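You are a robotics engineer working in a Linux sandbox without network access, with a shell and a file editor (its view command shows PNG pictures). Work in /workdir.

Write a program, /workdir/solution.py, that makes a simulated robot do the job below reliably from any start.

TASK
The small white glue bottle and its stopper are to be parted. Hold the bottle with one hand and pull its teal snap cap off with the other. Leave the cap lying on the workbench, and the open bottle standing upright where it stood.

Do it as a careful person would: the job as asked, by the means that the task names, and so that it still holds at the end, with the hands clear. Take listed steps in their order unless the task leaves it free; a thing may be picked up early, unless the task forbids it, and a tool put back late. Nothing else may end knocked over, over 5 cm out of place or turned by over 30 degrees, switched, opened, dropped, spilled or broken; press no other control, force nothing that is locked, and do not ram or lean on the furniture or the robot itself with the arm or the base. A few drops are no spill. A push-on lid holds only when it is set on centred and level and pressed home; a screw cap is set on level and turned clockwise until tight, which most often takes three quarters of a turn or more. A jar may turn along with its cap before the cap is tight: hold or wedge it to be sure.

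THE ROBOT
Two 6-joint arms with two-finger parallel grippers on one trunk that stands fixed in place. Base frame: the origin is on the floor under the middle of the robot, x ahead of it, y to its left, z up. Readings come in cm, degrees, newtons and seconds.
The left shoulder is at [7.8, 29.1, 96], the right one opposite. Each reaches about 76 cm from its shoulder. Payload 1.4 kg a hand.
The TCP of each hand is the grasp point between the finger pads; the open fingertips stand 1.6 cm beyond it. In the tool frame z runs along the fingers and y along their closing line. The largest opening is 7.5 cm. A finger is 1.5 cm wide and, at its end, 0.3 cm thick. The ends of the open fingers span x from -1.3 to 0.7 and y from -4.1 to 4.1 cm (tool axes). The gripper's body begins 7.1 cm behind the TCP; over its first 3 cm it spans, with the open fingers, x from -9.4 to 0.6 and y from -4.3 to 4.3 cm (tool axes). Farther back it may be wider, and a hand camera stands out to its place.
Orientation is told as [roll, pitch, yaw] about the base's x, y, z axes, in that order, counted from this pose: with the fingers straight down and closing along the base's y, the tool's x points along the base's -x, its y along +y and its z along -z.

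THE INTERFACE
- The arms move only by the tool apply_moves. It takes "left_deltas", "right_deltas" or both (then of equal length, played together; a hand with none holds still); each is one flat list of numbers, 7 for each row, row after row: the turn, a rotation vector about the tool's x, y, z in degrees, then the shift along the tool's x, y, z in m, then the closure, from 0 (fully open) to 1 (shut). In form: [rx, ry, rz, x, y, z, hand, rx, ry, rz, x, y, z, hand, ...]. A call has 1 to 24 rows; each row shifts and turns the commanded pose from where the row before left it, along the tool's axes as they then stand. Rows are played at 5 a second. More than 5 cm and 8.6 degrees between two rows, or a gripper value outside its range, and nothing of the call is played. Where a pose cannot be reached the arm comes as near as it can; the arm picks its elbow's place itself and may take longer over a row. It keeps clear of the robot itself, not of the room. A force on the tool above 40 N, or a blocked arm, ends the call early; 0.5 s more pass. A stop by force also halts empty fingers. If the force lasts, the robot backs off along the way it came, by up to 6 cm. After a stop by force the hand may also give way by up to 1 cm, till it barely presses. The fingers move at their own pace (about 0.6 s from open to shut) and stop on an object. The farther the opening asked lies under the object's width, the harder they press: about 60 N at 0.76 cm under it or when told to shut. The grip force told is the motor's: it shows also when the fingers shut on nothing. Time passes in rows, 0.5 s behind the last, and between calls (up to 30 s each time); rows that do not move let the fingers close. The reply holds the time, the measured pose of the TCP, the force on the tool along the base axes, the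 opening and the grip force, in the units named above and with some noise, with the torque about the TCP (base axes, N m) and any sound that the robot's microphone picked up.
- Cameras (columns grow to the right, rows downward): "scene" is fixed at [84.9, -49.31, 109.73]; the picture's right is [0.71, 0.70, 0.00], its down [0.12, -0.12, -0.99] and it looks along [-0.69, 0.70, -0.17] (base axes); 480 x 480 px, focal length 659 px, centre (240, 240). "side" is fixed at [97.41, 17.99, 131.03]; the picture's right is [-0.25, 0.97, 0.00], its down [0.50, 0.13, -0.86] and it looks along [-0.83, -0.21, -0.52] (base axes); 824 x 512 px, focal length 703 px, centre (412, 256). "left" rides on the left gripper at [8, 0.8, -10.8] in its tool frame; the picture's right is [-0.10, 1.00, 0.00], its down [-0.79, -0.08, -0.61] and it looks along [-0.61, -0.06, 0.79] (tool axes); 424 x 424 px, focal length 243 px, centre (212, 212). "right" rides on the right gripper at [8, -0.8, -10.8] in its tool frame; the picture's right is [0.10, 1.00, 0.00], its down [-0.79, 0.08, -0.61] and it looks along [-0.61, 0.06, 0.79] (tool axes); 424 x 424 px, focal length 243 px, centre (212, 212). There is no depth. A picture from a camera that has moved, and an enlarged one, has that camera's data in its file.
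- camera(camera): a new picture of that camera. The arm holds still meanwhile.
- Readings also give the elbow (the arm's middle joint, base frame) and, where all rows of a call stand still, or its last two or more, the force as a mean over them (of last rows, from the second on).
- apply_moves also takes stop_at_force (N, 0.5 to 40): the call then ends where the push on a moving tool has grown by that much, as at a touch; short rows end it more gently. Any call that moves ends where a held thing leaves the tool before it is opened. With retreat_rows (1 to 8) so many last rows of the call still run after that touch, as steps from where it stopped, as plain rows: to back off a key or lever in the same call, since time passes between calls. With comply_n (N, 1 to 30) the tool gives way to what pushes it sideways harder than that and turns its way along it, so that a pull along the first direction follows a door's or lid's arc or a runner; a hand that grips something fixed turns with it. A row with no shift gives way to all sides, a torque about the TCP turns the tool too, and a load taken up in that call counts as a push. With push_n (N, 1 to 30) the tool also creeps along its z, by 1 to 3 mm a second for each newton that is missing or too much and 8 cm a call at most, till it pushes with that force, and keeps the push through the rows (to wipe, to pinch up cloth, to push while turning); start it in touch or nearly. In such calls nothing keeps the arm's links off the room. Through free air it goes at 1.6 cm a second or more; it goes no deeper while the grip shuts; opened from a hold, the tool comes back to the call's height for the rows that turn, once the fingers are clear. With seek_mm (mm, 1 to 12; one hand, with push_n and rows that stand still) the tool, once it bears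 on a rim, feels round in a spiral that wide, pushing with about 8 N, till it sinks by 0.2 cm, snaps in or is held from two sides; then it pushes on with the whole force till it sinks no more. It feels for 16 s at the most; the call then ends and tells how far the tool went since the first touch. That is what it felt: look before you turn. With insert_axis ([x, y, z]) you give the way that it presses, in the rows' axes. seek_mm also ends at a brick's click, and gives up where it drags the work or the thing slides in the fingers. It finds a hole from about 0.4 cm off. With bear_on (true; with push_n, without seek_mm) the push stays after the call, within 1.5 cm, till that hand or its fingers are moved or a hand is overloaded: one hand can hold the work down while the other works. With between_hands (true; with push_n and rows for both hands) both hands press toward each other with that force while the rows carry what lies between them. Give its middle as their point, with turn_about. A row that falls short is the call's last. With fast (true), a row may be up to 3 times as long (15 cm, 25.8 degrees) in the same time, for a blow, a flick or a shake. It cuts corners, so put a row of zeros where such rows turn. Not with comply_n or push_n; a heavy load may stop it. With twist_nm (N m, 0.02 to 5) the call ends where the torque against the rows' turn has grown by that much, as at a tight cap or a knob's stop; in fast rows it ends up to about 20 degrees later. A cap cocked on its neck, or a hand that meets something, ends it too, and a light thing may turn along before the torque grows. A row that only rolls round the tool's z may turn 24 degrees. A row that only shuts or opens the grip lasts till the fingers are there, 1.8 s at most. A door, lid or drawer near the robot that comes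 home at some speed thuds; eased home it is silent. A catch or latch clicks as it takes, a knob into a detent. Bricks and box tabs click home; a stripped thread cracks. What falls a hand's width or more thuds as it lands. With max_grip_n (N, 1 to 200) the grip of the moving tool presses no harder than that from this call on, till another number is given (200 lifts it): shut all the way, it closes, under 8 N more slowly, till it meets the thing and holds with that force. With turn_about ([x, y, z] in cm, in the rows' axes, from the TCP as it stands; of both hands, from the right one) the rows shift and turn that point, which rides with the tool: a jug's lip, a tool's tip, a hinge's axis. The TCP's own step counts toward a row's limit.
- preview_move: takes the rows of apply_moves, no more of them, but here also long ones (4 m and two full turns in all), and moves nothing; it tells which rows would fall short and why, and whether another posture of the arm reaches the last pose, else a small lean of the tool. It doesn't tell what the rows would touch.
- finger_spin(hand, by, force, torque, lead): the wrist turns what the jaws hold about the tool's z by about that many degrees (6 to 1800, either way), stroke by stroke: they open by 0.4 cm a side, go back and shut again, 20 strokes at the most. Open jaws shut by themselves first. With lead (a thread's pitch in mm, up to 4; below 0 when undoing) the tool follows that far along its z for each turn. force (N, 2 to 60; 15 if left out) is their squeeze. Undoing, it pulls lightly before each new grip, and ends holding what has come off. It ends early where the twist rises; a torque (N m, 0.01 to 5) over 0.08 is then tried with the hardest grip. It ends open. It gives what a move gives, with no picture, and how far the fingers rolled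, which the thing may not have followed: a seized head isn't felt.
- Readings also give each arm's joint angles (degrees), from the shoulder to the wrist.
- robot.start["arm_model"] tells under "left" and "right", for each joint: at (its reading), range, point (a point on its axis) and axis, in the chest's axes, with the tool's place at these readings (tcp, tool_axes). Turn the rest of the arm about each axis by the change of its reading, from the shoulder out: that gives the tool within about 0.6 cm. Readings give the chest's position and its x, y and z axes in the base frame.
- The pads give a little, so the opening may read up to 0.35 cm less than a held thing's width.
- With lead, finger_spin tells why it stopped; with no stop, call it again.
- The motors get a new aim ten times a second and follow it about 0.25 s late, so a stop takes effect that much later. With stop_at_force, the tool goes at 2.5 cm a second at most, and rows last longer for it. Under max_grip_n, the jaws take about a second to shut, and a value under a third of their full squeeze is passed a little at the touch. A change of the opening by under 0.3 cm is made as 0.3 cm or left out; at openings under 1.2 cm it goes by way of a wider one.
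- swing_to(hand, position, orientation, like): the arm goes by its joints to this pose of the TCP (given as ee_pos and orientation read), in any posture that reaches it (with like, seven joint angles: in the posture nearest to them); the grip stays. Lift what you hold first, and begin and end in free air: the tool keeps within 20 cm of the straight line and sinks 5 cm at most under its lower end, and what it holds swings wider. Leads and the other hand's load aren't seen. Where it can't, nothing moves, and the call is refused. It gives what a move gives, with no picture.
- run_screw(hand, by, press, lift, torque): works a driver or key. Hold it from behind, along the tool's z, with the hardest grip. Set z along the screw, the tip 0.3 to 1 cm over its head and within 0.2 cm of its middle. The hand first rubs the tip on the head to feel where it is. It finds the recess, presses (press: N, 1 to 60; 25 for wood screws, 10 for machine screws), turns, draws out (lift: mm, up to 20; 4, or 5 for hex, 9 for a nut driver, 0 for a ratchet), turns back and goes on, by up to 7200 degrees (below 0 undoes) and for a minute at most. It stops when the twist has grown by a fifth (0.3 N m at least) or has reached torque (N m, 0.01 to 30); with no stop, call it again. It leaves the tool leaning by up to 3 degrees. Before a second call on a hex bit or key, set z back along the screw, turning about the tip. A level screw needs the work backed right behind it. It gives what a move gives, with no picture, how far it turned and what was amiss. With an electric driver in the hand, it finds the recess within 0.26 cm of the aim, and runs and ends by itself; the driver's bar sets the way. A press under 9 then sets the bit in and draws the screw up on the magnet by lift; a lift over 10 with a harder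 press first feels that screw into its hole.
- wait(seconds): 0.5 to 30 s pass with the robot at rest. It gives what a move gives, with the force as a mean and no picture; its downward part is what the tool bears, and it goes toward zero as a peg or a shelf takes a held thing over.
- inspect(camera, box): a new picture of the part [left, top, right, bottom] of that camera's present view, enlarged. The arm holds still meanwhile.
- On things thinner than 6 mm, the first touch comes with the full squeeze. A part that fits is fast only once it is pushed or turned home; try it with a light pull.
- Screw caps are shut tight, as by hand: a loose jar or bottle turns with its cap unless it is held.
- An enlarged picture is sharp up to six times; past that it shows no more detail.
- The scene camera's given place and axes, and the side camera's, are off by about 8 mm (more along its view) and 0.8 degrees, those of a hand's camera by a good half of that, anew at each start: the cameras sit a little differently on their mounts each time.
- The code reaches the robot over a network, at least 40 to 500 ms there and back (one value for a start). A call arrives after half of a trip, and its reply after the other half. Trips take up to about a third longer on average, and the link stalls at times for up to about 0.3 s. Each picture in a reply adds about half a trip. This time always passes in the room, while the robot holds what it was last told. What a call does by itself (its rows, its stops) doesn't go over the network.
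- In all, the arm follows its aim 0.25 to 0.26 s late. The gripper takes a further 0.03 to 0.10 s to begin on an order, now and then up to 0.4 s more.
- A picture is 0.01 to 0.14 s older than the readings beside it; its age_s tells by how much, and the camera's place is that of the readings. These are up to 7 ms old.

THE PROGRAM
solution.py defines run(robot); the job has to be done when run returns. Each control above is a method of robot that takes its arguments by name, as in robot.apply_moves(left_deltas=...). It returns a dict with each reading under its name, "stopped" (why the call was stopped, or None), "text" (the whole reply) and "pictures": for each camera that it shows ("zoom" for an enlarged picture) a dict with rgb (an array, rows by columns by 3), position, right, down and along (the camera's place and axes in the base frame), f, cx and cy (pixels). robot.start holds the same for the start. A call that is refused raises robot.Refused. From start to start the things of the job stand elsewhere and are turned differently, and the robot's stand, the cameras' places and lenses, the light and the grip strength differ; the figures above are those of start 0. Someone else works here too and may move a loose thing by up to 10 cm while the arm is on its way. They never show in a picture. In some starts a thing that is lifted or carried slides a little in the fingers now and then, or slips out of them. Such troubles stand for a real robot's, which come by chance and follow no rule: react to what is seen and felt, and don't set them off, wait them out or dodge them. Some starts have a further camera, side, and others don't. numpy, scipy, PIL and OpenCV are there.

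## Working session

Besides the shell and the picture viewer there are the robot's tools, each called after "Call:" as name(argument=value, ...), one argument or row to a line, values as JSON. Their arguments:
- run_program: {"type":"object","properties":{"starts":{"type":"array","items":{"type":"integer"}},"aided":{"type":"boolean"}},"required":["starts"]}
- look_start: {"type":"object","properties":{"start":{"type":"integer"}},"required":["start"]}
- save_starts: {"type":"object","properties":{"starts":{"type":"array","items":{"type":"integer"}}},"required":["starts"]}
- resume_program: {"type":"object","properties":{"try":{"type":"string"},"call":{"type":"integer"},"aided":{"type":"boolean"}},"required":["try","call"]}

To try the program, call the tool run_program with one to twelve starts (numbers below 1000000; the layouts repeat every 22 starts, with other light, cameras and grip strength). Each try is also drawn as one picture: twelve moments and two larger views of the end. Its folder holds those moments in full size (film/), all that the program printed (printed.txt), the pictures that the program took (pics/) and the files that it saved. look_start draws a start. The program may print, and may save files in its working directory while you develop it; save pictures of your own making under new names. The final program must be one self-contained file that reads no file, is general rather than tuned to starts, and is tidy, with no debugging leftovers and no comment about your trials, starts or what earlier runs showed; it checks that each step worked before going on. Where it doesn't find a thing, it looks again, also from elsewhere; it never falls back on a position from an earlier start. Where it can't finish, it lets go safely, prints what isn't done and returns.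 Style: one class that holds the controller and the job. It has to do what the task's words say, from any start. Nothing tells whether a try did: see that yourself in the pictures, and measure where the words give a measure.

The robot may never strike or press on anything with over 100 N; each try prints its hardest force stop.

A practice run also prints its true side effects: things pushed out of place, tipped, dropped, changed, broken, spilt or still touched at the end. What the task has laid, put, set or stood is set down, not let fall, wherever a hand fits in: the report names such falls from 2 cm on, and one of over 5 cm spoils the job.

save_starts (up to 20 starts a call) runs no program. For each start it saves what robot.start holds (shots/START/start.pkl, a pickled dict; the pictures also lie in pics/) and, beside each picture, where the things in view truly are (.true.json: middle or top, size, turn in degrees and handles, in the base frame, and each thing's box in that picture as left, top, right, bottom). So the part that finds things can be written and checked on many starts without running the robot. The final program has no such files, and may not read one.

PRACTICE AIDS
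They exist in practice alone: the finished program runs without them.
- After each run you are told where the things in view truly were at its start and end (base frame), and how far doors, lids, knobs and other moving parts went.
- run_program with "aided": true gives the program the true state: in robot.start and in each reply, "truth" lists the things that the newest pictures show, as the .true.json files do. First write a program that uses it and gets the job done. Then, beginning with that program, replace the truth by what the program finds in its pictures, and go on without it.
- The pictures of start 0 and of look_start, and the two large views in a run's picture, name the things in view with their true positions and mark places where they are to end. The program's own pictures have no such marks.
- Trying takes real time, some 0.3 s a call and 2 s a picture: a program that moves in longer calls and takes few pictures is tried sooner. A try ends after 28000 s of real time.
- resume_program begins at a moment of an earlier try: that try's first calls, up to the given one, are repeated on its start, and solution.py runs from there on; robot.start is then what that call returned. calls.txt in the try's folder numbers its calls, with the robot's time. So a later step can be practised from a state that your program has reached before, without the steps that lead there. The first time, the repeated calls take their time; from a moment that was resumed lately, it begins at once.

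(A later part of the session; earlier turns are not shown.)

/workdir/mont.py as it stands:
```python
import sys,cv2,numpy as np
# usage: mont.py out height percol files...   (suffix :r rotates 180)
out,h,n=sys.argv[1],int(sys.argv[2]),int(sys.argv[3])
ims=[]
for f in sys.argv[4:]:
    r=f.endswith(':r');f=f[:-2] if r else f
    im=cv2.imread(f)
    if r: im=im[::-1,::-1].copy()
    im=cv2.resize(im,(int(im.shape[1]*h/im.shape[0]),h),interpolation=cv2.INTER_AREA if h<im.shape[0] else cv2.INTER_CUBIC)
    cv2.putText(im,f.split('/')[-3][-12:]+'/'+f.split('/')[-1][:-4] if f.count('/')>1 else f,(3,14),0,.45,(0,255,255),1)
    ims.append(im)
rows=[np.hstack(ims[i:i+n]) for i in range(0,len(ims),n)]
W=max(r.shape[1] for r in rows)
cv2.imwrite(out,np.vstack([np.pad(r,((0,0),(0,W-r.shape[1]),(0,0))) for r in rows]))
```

```bash
cd /workdir && { cat core.py; printf '\n\ndef run(robot):\n    Uncapper(robot).run()\n'; } > solution.py && python - <<'EOF'
import ast,re
s=open('/workdir/solution.py').read()
t=ast.parse(s)
names=[n.name for n in ast.walk(t) if isinstance(n,ast.FunctionDef)]
consts=re.findall(r'\b[A-Z][A-Z_]{1,}\b',s)
print('unused funcs',[n for n in names if len(re.findall(r'\b'+n+r'\b',s))<2])
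print('unused consts',[c for c in set(consts) if consts.count(c)<2])
print([ (i+1,l.strip()) for i,l in enumerate(s.splitlines()) if re.search(r'open\(|pickle|truth|imwrite|print\(',l)])
EOF
sed -n 1,50p solution.py; sed -n 565,905p solution.py
```

```text
unused funcs ['__init__']
unused consts ['INTER_LINEAR', 'BORDER_REPLICATE']
[(873, 'print(f"The {hand} hand could not let go as planned: {trouble}")'), (889, 'print("Not done: the cap is off, but was not seen lying on the bench.")'), (897, 'print("Setback:", trouble)'), (900, 'print("Not done: the cap is still on the bottle.")'), (902, 'print("Not done: the bottle is not back where it stood.")'), (904, 'print("Not done: the open bottle was not seen standing in its place with the cap lying on the bench.")')]
"""Hold the glue bottle with one hand and pull its cap off with the other.

The holding hand has to come in level, which its camera allows only at the bench's edge. A bottle
that stands farther in is therefore brought there first, and is put back once its cap is off.
Lengths are in cm, forces in newtons, headings and pitches in degrees.
"""
import cv2
import numpy as np
from scipy.spatial.transform import Rotation

UP = np.array([0.0, 0.0, 1.0])
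SIDE = {"left": 1, "right": -1}
OTHER = {"left": "right", "right": "left"}

# The hands, in tool axes.
FINGERS_DOWN = np.diag([-1.0, 1.0, -1.0])
FULL_GAP = 7.5
FINGERTIP = np.array([0.4, 3.9, 1.4])
CAMERA_BOX = np.array([(x, y, z) for x in (7.4, 10.2) for y in (-1.9, 1.9) for z in (-13.4, -10.6)])

# The arms: the joints' stiffness (N m a radian), and how far a command may lead a joint (degrees) or the tool.
JOINT_STIFFNESS = np.array([80, 80, np.inf, 80, 10, 10, 10])
JOINT_GIVE, TOOL_GIVE = 24.5, 24.5
STRAIGHT_ELBOW = 13.8

# The bottle: profiles as (height, radius), the label's teal band, and the fingers' gaps on and round each part.
BODY = np.array([(0, 1.3), (0.15, 1.4), (4.6, 1.4), (4.95, 1.32), (5.2, 1.18),
                 (5.45, 0.94), (5.6, 0.8), (6.45, 0.8), (6.6, 0.45)])
CAP = np.array([(6.601, 0.59), (9.22, 0.455), (9.4, 0.28)])
BAND = (3.37, 4.0)
CAP_HEIGHTS = (7.1, 7.6, 8.1, 8.6)
WIDTH = {"bottle": 2.65, "cap": 1.22}
OPENING = {"bottle": FULL_GAP, "cap": 3.4}

# Where the search begins, from the chest, and how far from the bench's edge the work is done.
AHEAD = np.array([62.0, 0.0, -18.0])
WORK_DEPTH, LAY_DEPTH = 3.8, 4.0

# The grips: squeeze, heights on the bottle, and the pitches to try in turn.
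GRIP = 20
HOLD_HEIGHT, PULL_HEIGHT, CARRY_HEIGHT = 2.0, 8.2, 4.3
HOLD_PITCHES = range(90, 78, -2)
PULL_PITCHES = (72, 69, 75)
CARRY_PITCHES = range(48, 78, 2)
LAY_PITCHES = range(22, 56, 2)
NUDGE_PITCH = 58

# Stages of closing in: (least height, distance before the bottle, how far off the bottle may be seen).
APPROACH = [(8.4, 6.5, 4.5), (6.0, 3.0, 2.5)] + 3 * [(4.6, 0.5, 2.5)]
# Stages of the pull: (force, degrees by which the cap is rocked).
        across, along = np.meshgrid(np.arange(-2, 5, 0.25), np.arange(-4, 4, 0.25))
        patch = across[..., None] * inward + along[..., None] * aside
        spots = [self.foot[hand] + (LAY_DEPTH - self.depth) * inward + away * aside for away in (14, 17, 20, 23)]
        colours = np.array([sample(pic["soft"], project(pic, spot + patch)).reshape(-1, 3) for spot in spots])
        unevenness = np.percentile(np.linalg.norm(colours - np.median(colours, (0, 1)), axis=-1), 97, axis=1)
        stretch = np.linalg.norm(spots - self.shoulder(hand), axis=1)
        return spots[np.argmin(np.maximum(unevenness, 3.0) + 0.1 * stretch)]

    def find_cap(self, hand):
        """Whether the loose cap is seen lying or standing on the bench; None if it is not seen."""
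        pic, foot, up = self.picture(hand), self.foot[hand], self.up[hand]
        for pixels in self.teal_patches(pic):
            sight, _, tall, wide = self.extent(pic, pixels, up)
            distance = ((foot - pic["position"]) @ up + 0.6) / min(sight @ up, -1e-3)
            beside_bottle = abs((foot - pic["position"]) @ unit(np.cross(up, sight))) > 1.5
            cap_sized = 0.7 < min(tall, wide) * distance and 1.3 < max(tall, wide) * distance < 4.5
            if beside_bottle and cap_sized and distance < 60:
                return "standing" if tall > 2.15 * wide else "lying"
        return None

    # ---- the job ----

    def stance(self, hand, heading, pitches, height, back, foot=None):
        """The pose before the bottle with the first pitch that is in reach and keeps the camera off the bench."""
        level = levelling(self.up[hand])
        offset = height * UP - back * direction(heading)
        position = (self.foot[hand] if foot is None else foot) + level @ offset
        depth = self.depth if foot is None else self.depth + (foot - self.foot[hand]) @ direction(self.square)
        for pitch in pitches:
            axes = attitude(heading, pitch)
            camera = offset + CAMERA_BOX @ axes.T
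            clear = (camera[:, 2] > 0.6) | (camera @ direction(self.square) < -depth - 0.6)
            if clear.all() and self.reaches(hand, position, level @ axes):
                return position, level @ axes
        return None

    def take_stance(self, hand, *stance, **options):
        pose = self.stance(hand, *stance)
        if pose is None:
            raise RuntimeError("out of reach")
        self.place(hand, *pose, **options)

    def look_from(self, hand, *stance, drift=2.5, **options):
        """Take up a stance before the bottle and see that it is still there."""
        self.take_stance(hand, *stance, **options)
        off = self.sight(hand)
        if off is None or off > drift:
            raise RuntimeError("the bottle is not where it was last seen")
        return off

    def grasp(self, hand, thing, heading, pitches, height):
        """Close in on the bottle, looking at every stage, and grip it at that height."""
        if self.stance(hand, heading, pitches, height, 0.5) is None:
            raise RuntimeError("the " + thing + " is out of reach")
        self.fingers(hand, OPENING[thing])
        for lowest, back, drift in APPROACH:
            if self.look_from(hand, heading, pitches, max(height, lowest), back, drift=drift) < 0.35 and back < 1:
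                break
        self.take_stance(hand, heading, pitches, height, 0.5, tries=7)
        self.fingers(hand, 0, GRIP)
        if not self.grips(hand, thing):
            raise RuntimeError("the fingers did not close on the " + thing)
        self.held[hand] = thing

    def release(self, hand):
        """Open the fingers and take them up and back."""
        position, axes = self.tool(hand)
        self.fingers(hand, FULL_GAP if self.gap(hand) > 3.6 else OPENING[self.held.get(hand, "cap")])
        self.held.pop(hand, None)
        if self.state[hand + "_joint angles"][3] < STRAIGHT_ELBOW:
            self.swing_back(hand)
        elif position[2] < self.rough[2] + 16:
            heading = np.degrees(np.arctan2(-axes[0, 1], axes[1, 1]))
            pitch = np.clip(np.degrees(np.arccos(-axes[2, 2])), 40, 70)
            self.place(hand, position - 3 * direction(heading) + 3 * UP, axes, tries=1, step=1.5)
            self.place(hand, position - 6 * direction(heading) + 12 * UP, attitude(heading, pitch), tries=1)

    def rest(self, hand, aside=22):
        """Wait with open fingers above the bench, well clear of the bottle."""
        self.closure[hand] = 0.0
        self.hover(hand, self.rough + [-20, aside * SIDE[hand], 22], attitude(0, 22))

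    def locate(self):
        """Find the bottle from afar: with the fixed cameras, else with the hands' from several places."""
        looks = [(camera, None) for camera in ("scene", "side") if camera in self.views]
        looks += [(hand, swing) for swing in (0, -25, 25) for hand in (self.puller, self.holder)]
        for camera, swing in looks:
            if swing is not None:
                heading = self.bearing(camera, self.rough) + swing
                self.hover(camera, self.rough - 20 * direction(heading - swing) + 19 * UP, attitude(heading, 38))
            found = self.scan(camera)
            if found:
                self.rough = self.foot[camera]
                self.foot.update({hand: self.rough for hand in SIDE})
                self.up.update({hand: UP for hand in SIDE})
            if swing is not None:
                self.rest(camera)
            if found:
                return
        raise RuntimeError("the bottle was not found")

    def get_ready(self):
        """Share out the hands and calibrate their cameras."""
        if self.capped and self.home is None:
            self.puller = "left" if self.rough[1] > self.state["chest position"][1] else "right"
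            self.holder = OTHER[self.puller]
        for hand in SIDE:
            for aside in (22, 27, 17):
                self.rest(hand, aside)
                if hand in self.calibrated or self.calibrate(hand):
                    self.calibrated.add(hand)
                    break

    def measure(self, hand):
        """See that the bottle stands, and how far it is from the bench's edge; two looks must agree on that."""
        depths = [self.depth]
        for height, back in ((9.5, 11), (13, 13), (16, 15)):
            self.look_from(hand, self.bearing(hand, self.rough), (54, 62), height, back, drift=8, tries=1)
            edge = self.find_edge(hand, self.foot[hand])
            if edge is None:
                continue
            if any(abs(edge[0] - depth) < 1.2 for depth in depths):
                self.depth, self.square = edge
                return
            depths.append(edge[0])
        raise RuntimeError("the bench's edge was not found")

    def heading(self, hand):
        """The direction from which that hand takes the bottle while both work on it."""
        return self.square - SIDE[hand] * (40 if hand == self.holder else 65)

    def way_to_edge(self):
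        """The least shift that brings the bottle to where the level hand's camera hangs free and both hands reach."""
        inward, aside = direction(self.square), direction(self.square + 90 * SIDE[self.holder])
        for along in range(0, 31, 2):
            for depth in ([self.depth] if self.depth < 5 else []) + [WORK_DEPTH]:
                way = (depth - self.depth) * inward + along * aside
                if all(self.stance(hand, self.heading(hand), pitches, height, 0, self.foot[hand] + way + inward)
                       for hand, pitches, height in ((self.holder, HOLD_PITCHES, HOLD_HEIGHT),
                                                     (self.puller, PULL_PITCHES, PULL_HEIGHT))):
                    return way
        raise RuntimeError("there is no place that both hands reach")

    def carry(self, goal, goal_axes):
        """Carry the gripped bottle just over the bench until the tool is at the goal, and stand it there."""
        hand = self.puller
        position, axes = self.tool(hand)
        self.shift(hand, (position[2] + 1.3 - self.aim[hand][0][2]) * UP, step=0.7)
        self.shift(hand, 0.8 * unit(goal - position), step=0.5)
        for share in np.linspace(0, 1, int(np.linalg.norm(goal - position) / 2) + 2)[1:]:
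            self.place(hand, position + share * (goal - position) + 1.2 * UP,
                       turn(share * rotvec(goal_axes @ axes.T)) @ axes, tolerance=0.4, tries=3, step=0.5)
        self.place(hand, goal + 0.2 * UP, goal_axes, tolerance=0.3, tries=3, step=0.5)
        self.stand_bottle(hand)
        way = (self.tool(hand)[0] - position) * [1, 1, 0]
        self.rough = self.rough + way
        self.foot = {camera: foot + way for camera, foot in self.foot.items()}
        self.depth += way @ direction(self.square)
        self.release(hand)

    def stand_bottle(self, hand):
        """Press the held bottle down lightly until the bench bears it."""
        command = self.spring(hand)
        for force in (1, 2, 3, 4, 5, 6):
            height = self.tool(hand)[0][2]
            self.move({hand: command(-force)}, step=0.4)
            if force > 1 and height - self.tool(hand)[0][2] < 0.25:
                self.move({hand: command(1.5 - force)})
                return
        raise RuntimeError("the bench was not felt")

    def fetch(self):
        """Bring the bottle to where both hands can work on it."""
        for _ in range(3):
            way = self.way_to_edge()
            if not way.any():
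                return
            heading = self.bearing(self.puller, self.rough)
            self.grasp(self.puller, "bottle", heading, CARRY_PITCHES, CARRY_HEIGHT)
            position, axes = self.tool(self.puller)
            if self.home is None:
                self.home = position, axes, heading, np.degrees(np.arccos(-axes[:, 2] @ self.up[self.puller]))
            self.carry(position + way, axes)
            self.measure(self.puller)
        raise RuntimeError("the bottle could not be brought within reach of both hands")

    def apart(self):
        """How far the pulling hand stands above the holding one."""
        return self.tool(self.puller)[0][2] - self.tool(self.holder)[0][2]

    def pull(self):
        """Press the bottle onto the bench and draw the cap up harder and harder until it comes off."""
        holder, puller = self.holder, self.puller
        press, draw = self.spring(holder), self.spring(puller)
        (seat, axes), seated = self.aim[puller], self.apart()
        for force, rock in EFFORTS:
            before = self.apart()
            position, bent = draw(force)
            rocked = turn(np.radians(rock) * direction(self.heading(puller))) @ bent
            try:
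                self.move({holder: press(-force - 2), puller: (position, rocked)}, step=1, degrees=2,
                          max_grip_n=GRIP + force ** 2 / 12)
            finally:
                self.capped = self.apart() < before + 2.5 and "pop" not in str(self.state.get("heard"))
            if not self.capped:
                self.move({holder: press(-1), puller: (seat + 7 * UP + 2 * direction(self.square), axes)})
                self.capped = self.apart() < seated + 4
                break
        if self.capped:
            self.move({holder: press(0), puller: draw(0)})
            raise RuntimeError("the cap did not come off")

    def lay_cap(self):
        """Stand the cap's rim on the bench, leaning so far that it settles on its side, and let go."""
        hand, heading = self.puller, self.bearing(self.puller, self.cap_spot)
        self.take_stance(hand, heading, LAY_PITCHES, 6, 0, self.cap_spot, tolerance=0.5, tries=2)
        edge = self.find_edge(hand, self.cap_spot)
        if edge is not None and edge[0] < LAY_DEPTH - 0.5:
            self.cap_spot = self.cap_spot + min(LAY_DEPTH - edge[0], 2.5) * direction(self.square)
            self.take_stance(hand, heading, LAY_PITCHES, 6, 0, self.cap_spot, tolerance=0.5, tries=2)
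        self.touch_down(hand)
        self.shift(hand, 1.0 * direction(heading), step=0.5)
        self.laid = self.tool(hand)[0]
        self.fingers(hand, 2.2)
        self.held.pop(hand)
        self.shift(hand, 4 * UP - direction(heading), step=0.7)
        self.release(hand)

    def tip_cap(self, height):
        """Nudge a cap that stayed standing with the fingertips, that far above where they let it go."""
        hand, heading = self.puller, self.bearing(self.puller, self.laid)
        axes = levelling(self.up[hand]) @ attitude(heading, NUDGE_PITCH)
        self.closure[hand] = 0.92
        for ahead, lift in [(-5, 6)] + [(ahead, height) for ahead in (-5, -3, -1.5, 0, 1.5)] + [(-2, 6)]:
            goal = self.laid + ahead * direction(heading) + lift * UP
            if self.reaches(hand, goal, axes):
                self.place(hand, goal, axes, tolerance=0.3, tries=2, step=1.2)
        self.closure[hand] = 0.0

    def uncap(self):
        """Hold the bottle, pull its cap off and lay it down, then let the bottle go."""
        self.fetch()
        self.rest(self.puller)
        self.cap_spot = self.free_spot(self.puller)
        self.measure(self.holder)
        self.grasp(self.holder, "bottle", self.heading(self.holder), HOLD_PITCHES, HOLD_HEIGHT)
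        self.look_from(self.puller, self.heading(self.puller), (70, 60), 10, 11, drift=6, tries=1)
        self.grasp(self.puller, "cap", self.heading(self.puller), PULL_PITCHES, PULL_HEIGHT)
        self.pull()
        self.lay_cap()
        self.release(self.holder)
        self.rest(self.holder)

    def put_back(self):
        """Return the open bottle to its place, in the same grip that took it from there."""
        position, axes, heading, pitch = self.home
        self.grasp(self.puller, "bottle", heading, (pitch, pitch + 3, pitch - 3), CARRY_HEIGHT)
        self.carry(position, axes)
        self.home = None

    def check_bottle(self):
        """See that the bottle stands, and whether a cap that seemed to come off is still on."""
        hand = self.puller
        self.measure(hand)
        if not self.capped:
            pic = self.close_up(hand, self.foot[hand] + 4.7 * UP, 8.0)
            self.capped = self.tealness(pic, self.foot[hand], self.up[hand], (6.9, 7.2, 7.5), 0.25) > 0.15

    def look_for_cap(self):
        """Look for the cap where it was laid, and then more widely."""
        hand = self.puller
        for heading, height, back in ((-35, 10, 12), (0, 16, 20), (30, 14, 16), (-60, 14, 10)):
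            pose = self.stance(hand, self.square + heading * SIDE[hand], (54, 62), height, back, self.cap_spot)
            if pose is not None:
                self.place(hand, *pose, tries=1)
                cap = self.find_cap(hand)
                if cap is not None:
                    return cap
        return None

    def check_cap(self):
        """True once the cap is seen lying on the bench; while it stands it is nudged, each time lower down."""
        cap = self.look_for_cap()
        for height in (2.4, 1.8, 1.2, 0.6, 0.0):
            if cap != "standing" or self.laid is None:
                break
            self.tip_cap(height)
            cap = self.look_for_cap()
        return cap == "lying"

    def set_down(self, hand):
        """Bring whatever the hand still holds down onto the bench."""
        thing = self.held.get(hand)
        if thing is None or not self.grips(hand, thing):
            return
        if thing == "bottle":
            self.stand_bottle(hand)
        elif not self.capped:
            self.shift(hand, 4 * UP)
            self.lay_cap()

    def let_go(self):
        """Set down what is in the air, open both hands and take them away."""
        for hand in (self.puller, self.holder):
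            for step in (self.set_down, self.release, self.rest):
                try:
                    step(hand)
                except self.troubles as trouble:
                    print(f"The {hand} hand could not let go as planned: {trouble}")

    def work(self):
        """Do whatever part of the job is left, starting from a fresh look."""
        self.locate()
        self.get_ready()
        self.check_bottle()
        if self.capped:
            self.uncap()
            self.check_bottle()
            if self.capped:
                raise RuntimeError("the cap is still on")
        if self.home is not None:
            self.put_back()
            self.measure(self.puller)
        if not self.check_cap():
            print("Not done: the cap is off, but was not seen lying on the bench.")
        self.rest(self.puller)

    def run(self):
        for _ in range(ATTEMPTS):
            try:
                return self.work()
            except self.troubles as trouble:
                print("Setback:", trouble)
                self.let_go()
        if self.capped:
            print("Not done: the cap is still on the bottle.")
        if self.home is not None:
            print("Not done: the bottle is not back where it stood.")
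        if not self.capped:
            print("Not done: the open bottle was not seen standing in its place with the cap lying on the bench.")
```

Call:
run_program(
  starts=[300,301,302,303,304,305,306,307,308,309,310,311],
)

```text
start 300: the program ran to its end; ended at 242 s after 149 calls; force stops 0; side effects: none; picture: runs/040_start300/film.png
truly, at the start (base frame, cm): instant glue bottle middle [67.0, -17.9, 82.3], turned -90.0 degrees; glue cap middle [67.0, -17.9, 86.0], turned -90.0 degrees
truly, at the end (base frame, cm): instant glue bottle middle [67.0, -17.8, 82.3], turned -88.0 degrees; glue cap middle [64.0, -29.7, 78.6], turned 82.0 degrees

start 301: the program ran to its end; ended at 188 s after 156 calls; force stops 0; side effects: none; picture: runs/040_start301/film.png
truly, at the start (base frame, cm): instant glue bottle middle [67.0, -17.1, 82.3], turned -90.0 degrees; glue cap middle [67.0, -17.1, 86.0], turned -90.0 degrees
truly, at the end (base frame, cm): instant glue bottle middle [66.9, -17.3, 82.3], turned -88.0 degrees; glue cap middle [63.3, -30.2, 78.6], turned -83.0 degrees

start 302: the program ran to its end; ended at 171 s after 139 calls; force stops 0; side effects: none; picture: runs/040_start302/film.png
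truly, at the start (base frame, cm): instant glue bottle middle [62.0, 7.6, 82.3], turned -90.0 degrees; glue cap middle [62.0, 7.6, 86.0], turned -90.0 degrees
truly, at the end (base frame, cm): instant glue bottle middle [62.4, 7.5, 82.3], turned -87.0 degrees; glue cap middle [57.6, 30.4, 78.6], turned -100.0 degrees

start 303: the program ran to its end; ended at 242 s after 156 calls; force stops 0; side effects: none; picture: runs/040_start303/film.png
truly, at the start (base frame, cm): instant glue bottle middle [72.0, 3.0, 82.3], turned -90.0 degrees
truly, at the end (base frame, cm): instant glue bottle middle [72.0, 3.2, 82.3], turned -90.0 degrees; glue cap middle [68.8, 26.3, 78.6], turned -96.0 degrees

start 304: the program ran to its end; ended at 113 s after 83 calls; force stops 0; side effects: none; picture: runs/040_start304/film.png
truly, at the start (base frame, cm): instant glue bottle middle [59.6, 5.0, 82.3], turned -90.0 degrees; glue cap middle [59.6, 5.0, 86.0], turned -90.0 degrees
truly, at the end (base frame, cm): instant glue bottle middle [59.8, 4.8, 82.3], turned -91.0 degrees; glue cap middle [62.1, 26.6, 78.6], turned -100.0 degrees

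start 305: the program ran to its end; ended at 193 s after 135 calls; force stops 0; side effects: none; picture: runs/040_start305/film.png
truly, at the start (base frame, cm): instant glue bottle middle [67.0, 3.4, 82.3], turned -90.0 degrees; glue cap middle [67.0, 3.4, 86.0], turned -90.0 degrees
truly, at the end (base frame, cm): instant glue bottle middle [67.0, 3.3, 82.3], turned -87.0 degrees; glue cap middle [62.0, 25.5, 78.6], turned -93.0 degrees

start 306: the program ran to its end; ended at 221 s after 151 calls; force stops 0; side effects: none; picture: runs/040_start306/film.png
truly, at the start (base frame, cm): instant glue bottle middle [72.0, -8.1, 82.3], turned -90.0 degrees
truly, at the end (base frame, cm): instant glue bottle middle [72.0, -7.8, 82.3], turned -89.0 degrees; glue cap middle [69.5, -31.2, 78.6], turned -88.0 degrees

start 307: the program ran to its end; ended at 191 s after 145 calls; force stops 0; side effects: none; picture: runs/040_start307/film.png
truly, at the start (base frame, cm): instant glue bottle middle [62.0, -17.1, 82.3], turned -90.0 degrees; glue cap middle [62.0, -17.1, 86.0], turned -90.0 degrees
truly, at the end (base frame, cm): instant glue bottle middle [62.2, -16.8, 82.3], turned -88.0 degrees; glue cap middle [57.6, -30.5, 78.6], turned 87.0 degrees

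start 308: the program ran to its end; ended at 98 s after 83 calls; force stops 0; side effects: none; picture: runs/040_start308/film.png
truly, at the start (base frame, cm): instant glue bottle middle [55.8, 0.0, 82.3], turned -90.0 degrees; glue cap middle [55.8, 0.0, 86.0], turned -90.0 degrees
truly, at the end (base frame, cm): instant glue bottle middle [56.0, -0.2, 82.3], turned -91.0 degrees; glue cap middle [57.6, 21.6, 78.6], turned -105.0 degrees

start 309: the program ran to its end; ended at 100 s after 81 calls; force stops 0; side effects: none; picture: runs/040_start309/film.png
truly, at the start (base frame, cm): instant glue bottle middle [61.7, 5.0, 82.3], turned -90.0 degrees; glue cap middle [61.7, 5.0, 86.0], turned -90.0 degrees
truly, at the end (base frame, cm): instant glue bottle middle [61.4, 5.2, 82.3], turned -91.0 degrees; glue cap middle [63.7, 26.8, 78.6], turned -96.0 degrees

start 310: the program ran to its end; ended at 188 s after 141 calls; force stops 0; side effects: none; picture: runs/040_start310/film.png
truly, at the start (base frame, cm): instant glue bottle middle [62.0, 8.8, 82.3], turned -90.0 degrees; glue cap middle [62.0, 8.8, 86.0], turned -90.0 degrees
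truly, at the end (base frame, cm): instant glue bottle middle [62.0, 8.4, 82.3], turned -89.0 degrees; glue cap middle [57.3, 31.3, 78.6], turned -93.0 degrees

start 311: the program ran to its end; ended at 176 s after 145 calls; force stops 0; side effects: none; picture: runs/040_start311/film.png
truly, at the start (base frame, cm): instant glue bottle middle [67.0, -13.0, 82.3], turned -90.0 degrees; glue cap middle [67.0, -13.0, 86.0], turned -90.0 degrees
truly, at the end (base frame, cm): instant glue bottle middle [66.9, -12.9, 82.3], turned -90.0 degrees; glue cap middle [62.1, -29.0, 78.6], turned -81.0 degrees
```

Call:
run_program(
  starts=[312,313,314,315,316,317,318,319,320,321],
)

```text
start 312: the program ran to its end; ended at 182 s after 140 calls; force stops 0; side effects: none; picture: runs/041_start312/film.png
truly, at the start (base frame, cm): instant glue bottle middle [62.0, -8.6, 82.3], turned -90.0 degrees; glue cap middle [62.0, -8.6, 86.0], turned -90.0 degrees
truly, at the end (base frame, cm): instant glue bottle middle [62.0, -8.4, 82.3], turned -89.0 degrees; glue cap middle [57.9, -30.3, 78.6], turned 80.0 degrees

start 313: the program ran to its end; ended at 215 s after 140 calls; force stops 0; side effects: none; picture: runs/041_start313/film.png
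truly, at the start (base frame, cm): instant glue bottle middle [67.0, -11.3, 82.3], turned -90.0 degrees; glue cap middle [67.0, -11.3, 86.0], turned -90.0 degrees
truly, at the end (base frame, cm): instant glue bottle middle [67.1, -11.3, 82.3], turned -89.0 degrees; glue cap middle [61.9, -31.0, 78.6], turned -88.0 degrees

start 314: the program ran to its end; ended at 98 s after 78 calls; force stops 0; side effects: none; picture: runs/041_start314/film.png
truly, at the start (base frame, cm): instant glue bottle middle [60.3, 0.0, 82.3], turned -90.0 degrees; glue cap middle [60.3, 0.0, 86.0], turned -90.0 degrees
truly, at the end (base frame, cm): instant glue bottle middle [60.4, -0.2, 82.3], turned -91.0 degrees; glue cap middle [63.1, 22.1, 78.6], turned -104.0 degrees

start 315: the program ran to its end; ended at 188 s after 150 calls; force stops 0; side effects: none; picture: runs/041_start315/film.png
truly, at the start (base frame, cm): instant glue bottle middle [72.0, -9.6, 82.3], turned -90.0 degrees
truly, at the end (base frame, cm): instant glue bottle middle [71.5, -9.6, 82.3], turned -89.0 degrees; glue cap middle [68.2, -28.7, 78.6], turned -83.0 degrees

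start 316: the program ran to its end; ended at 106 s after 81 calls; force stops 0; side effects: none; picture: runs/041_start316/film.png
truly, at the start (base frame, cm): instant glue bottle middle [55.8, 5.0, 82.3], turned -90.0 degrees; glue cap middle [55.8, 5.0, 86.0], turned -90.0 degrees
truly, at the end (base frame, cm): instant glue bottle middle [55.7, 4.9, 82.3], turned -92.0 degrees; glue cap middle [56.8, 27.2, 78.6], turned -96.0 degrees

start 317: the program ran to its end; ended at 196 s after 150 calls; force stops 0; side effects: none; picture: runs/041_start317/film.png
truly, at the start (base frame, cm): instant glue bottle middle [67.0, 0.2, 82.3], turned -90.0 degrees
truly, at the end (base frame, cm): instant glue bottle middle [66.6, 0.3, 82.3], turned -90.0 degrees; glue cap middle [62.5, 22.0, 78.6], turned -103.0 degrees

start 318: the program ran to its end; ended at 185 s after 140 calls; force stops 0; side effects: none; picture: runs/041_start318/film.png
truly, at the start (base frame, cm): instant glue bottle middle [67.0, -5.3, 82.3], turned -90.0 degrees; glue cap middle [67.0, -5.3, 86.0], turned -90.0 degrees
truly, at the end (base frame, cm): instant glue bottle middle [67.2, -5.5, 82.3], turned -90.0 degrees; glue cap middle [63.3, -27.0, 78.6], turned 88.0 degrees

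start 319: the program ran to its end; ended at 190 s after 141 calls; force stops 0; side effects: none; picture: runs/041_start319/film.png
truly, at the start (base frame, cm): instant glue bottle middle [62.0, -12.5, 82.3], turned -90.0 degrees; glue cap middle [62.0, -12.5, 86.0], turned -90.0 degrees
truly, at the end (base frame, cm): instant glue bottle middle [61.9, -12.4, 82.3], turned -89.0 degrees; glue cap middle [57.2, -28.6, 78.6], turned 87.0 degrees

start 320: the program ran to its end; ended at 225 s after 156 calls; force stops 0; side effects: none; picture: runs/041_start320/film.png
truly, at the start (base frame, cm): instant glue bottle middle [62.0, -9.4, 82.3], turned -90.0 degrees; glue cap middle [62.0, -9.4, 86.0], turned -90.0 degrees
truly, at the end (base frame, cm): instant glue bottle middle [62.0, -9.6, 82.3], turned -90.0 degrees; glue cap middle [57.2, -25.3, 78.6], turned -76.0 degrees

start 321: the program ran to its end; ended at 159 s after 97 calls; force stops 0; side effects: none; picture: runs/041_start321/film.png
truly, at the start (base frame, cm): instant glue bottle middle [67.3, -5.0, 82.3], turned -90.0 degrees; glue cap middle [67.3, -5.0, 86.0], turned -90.0 degrees
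truly, at the end (base frame, cm): instant glue bottle middle [67.4, -4.8, 82.3], turned -89.0 degrees; glue cap middle [68.2, -26.7, 78.6], turned -81.0 degrees
```

View /workdir/runs/040_start305/film.png

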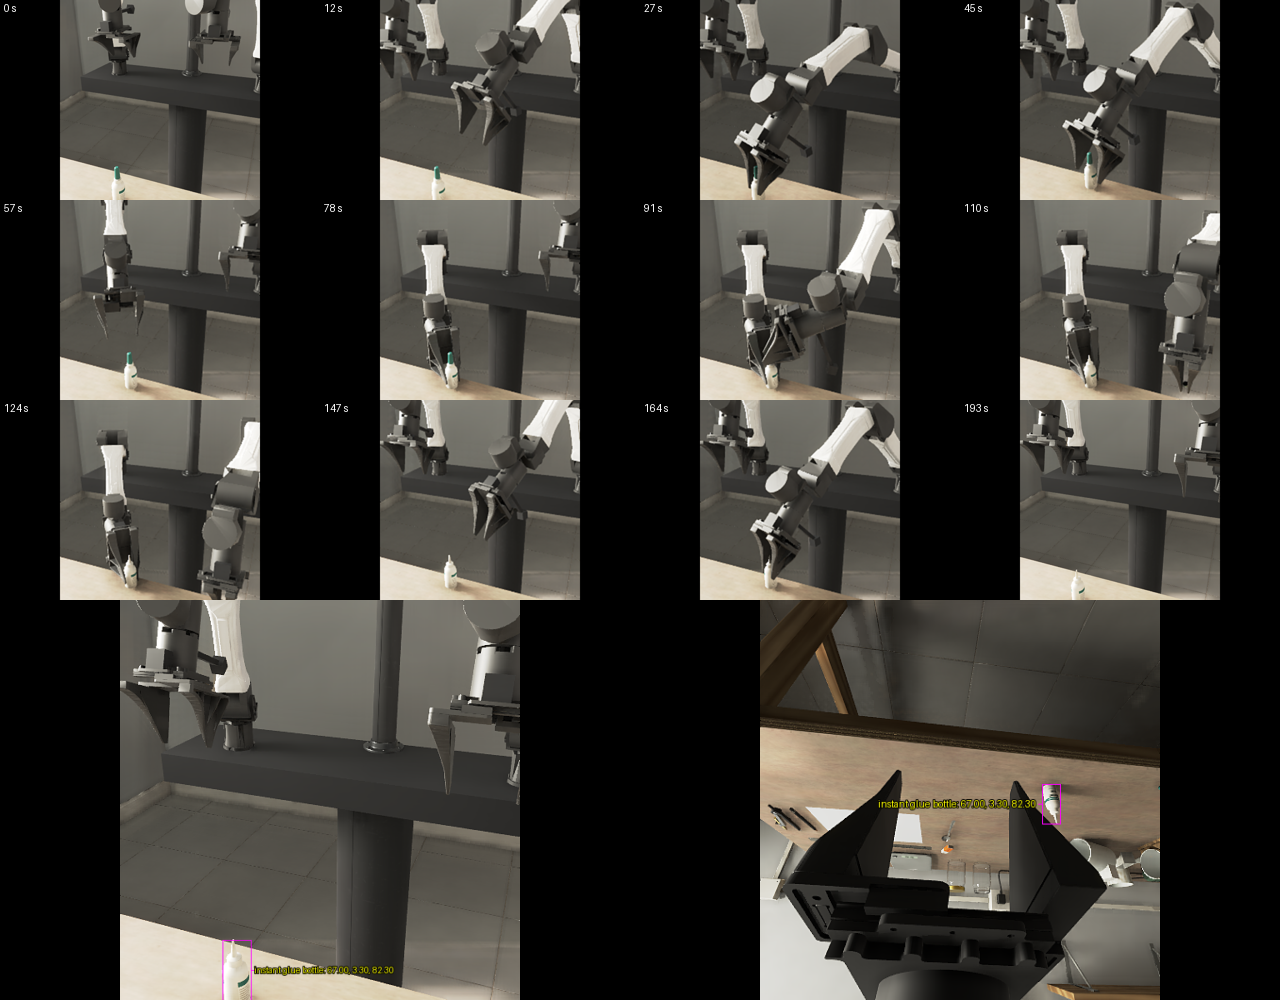

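```bash
cd /workdir && for d in runs/040_* runs/041_*; do echo "$d printed=$(wc -c < $d/printed.txt 2>/dev/null) stops=$(grep -ci 'stop\|left the tool\|refus' $d/calls.txt)"; done | column -c 160; python mont.py pics/a.png 250 6 $(for d in runs/040_* runs/041_*; do echo $(ls $d/pics/*.png | grep -E "_(left|right).png" | tail -1):r; done); { cat core.py; printf '\n\ndef run(robot):\n    Uncapper(robot).run()\n'; } | cmp - solution.py && echo same
```

```text
samebash: column: command not found
```

View /workdir/pics/a.png

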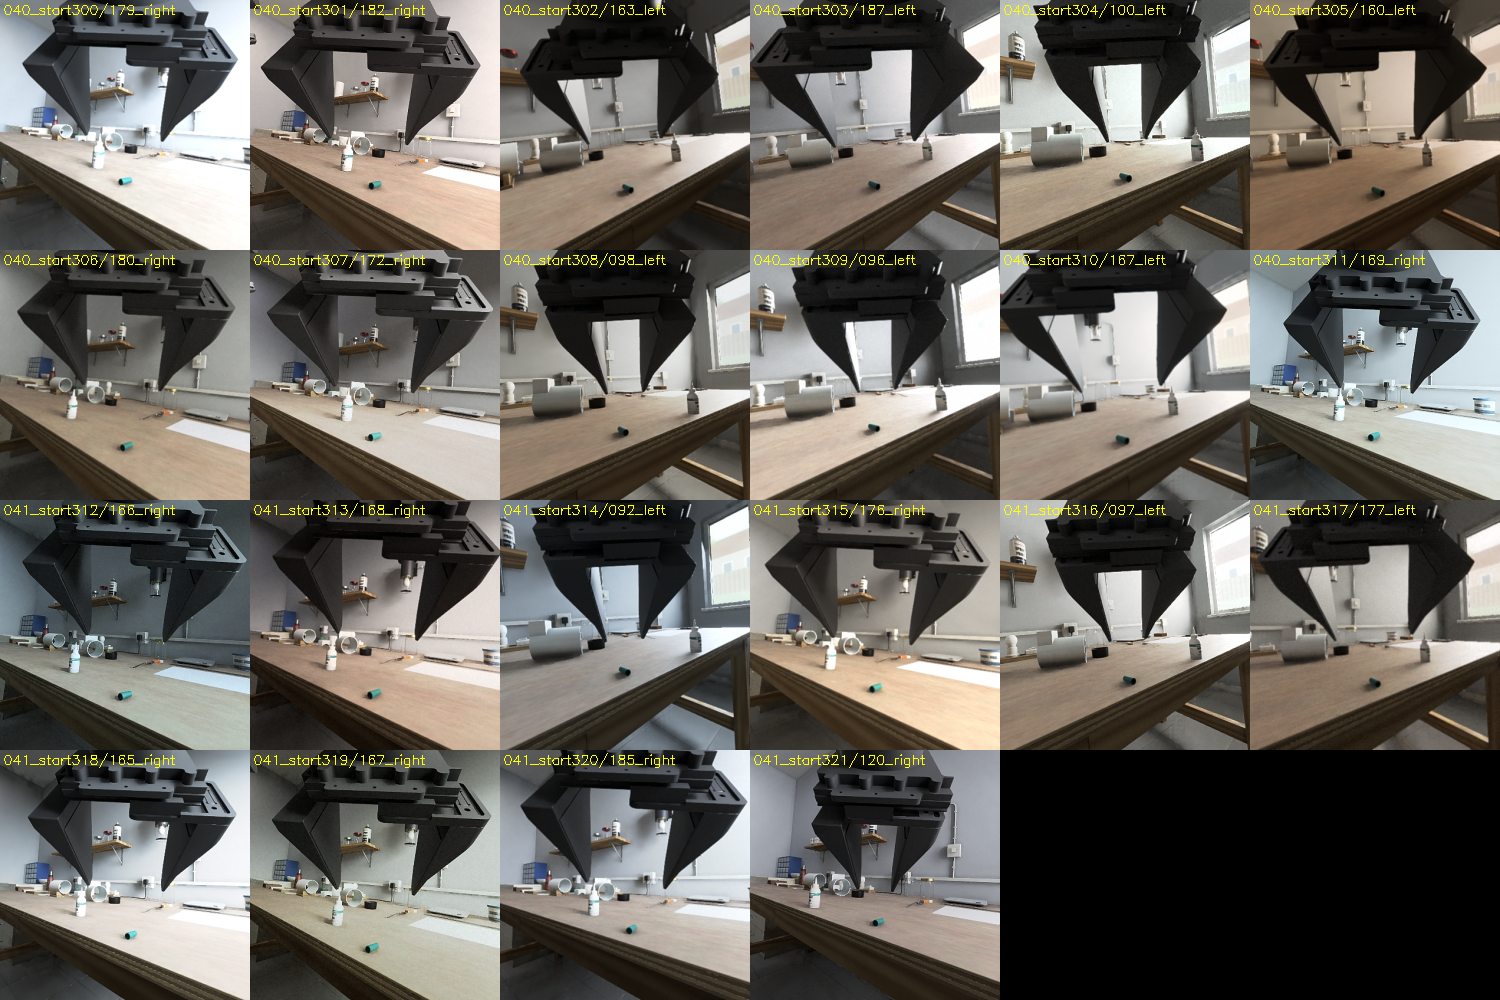

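```bash
cd /workdir && for d in runs/040_* runs/041_*; do echo -n "${d#runs/}:$(cat $d/printed.txt 2>/dev/null | wc -c)/$(grep -ci 'stop\|left the tool\|refus' $d/calls.txt) "; done; echo; tail -4 solution.py
```

```text
040_start300:0/0 040_start301:0/0 040_start302:0/0 040_start303:0/0 040_start304:0/0 040_start305:0/0 040_start306:0/0 040_start307:0/0 040_start308:0/0 040_start309:0/0 040_start310:0/0 040_start311:0/0 041_start312:0/0 041_start313:0/0 041_start314:0/0 041_start315:0/0 041_start316:0/0 041_start317:0/0 041_start318:0/0 041_start319:0/0 041_start320:0/0 041_start321:0/0 


def run(robot):
    Uncapper(robot).run()
```

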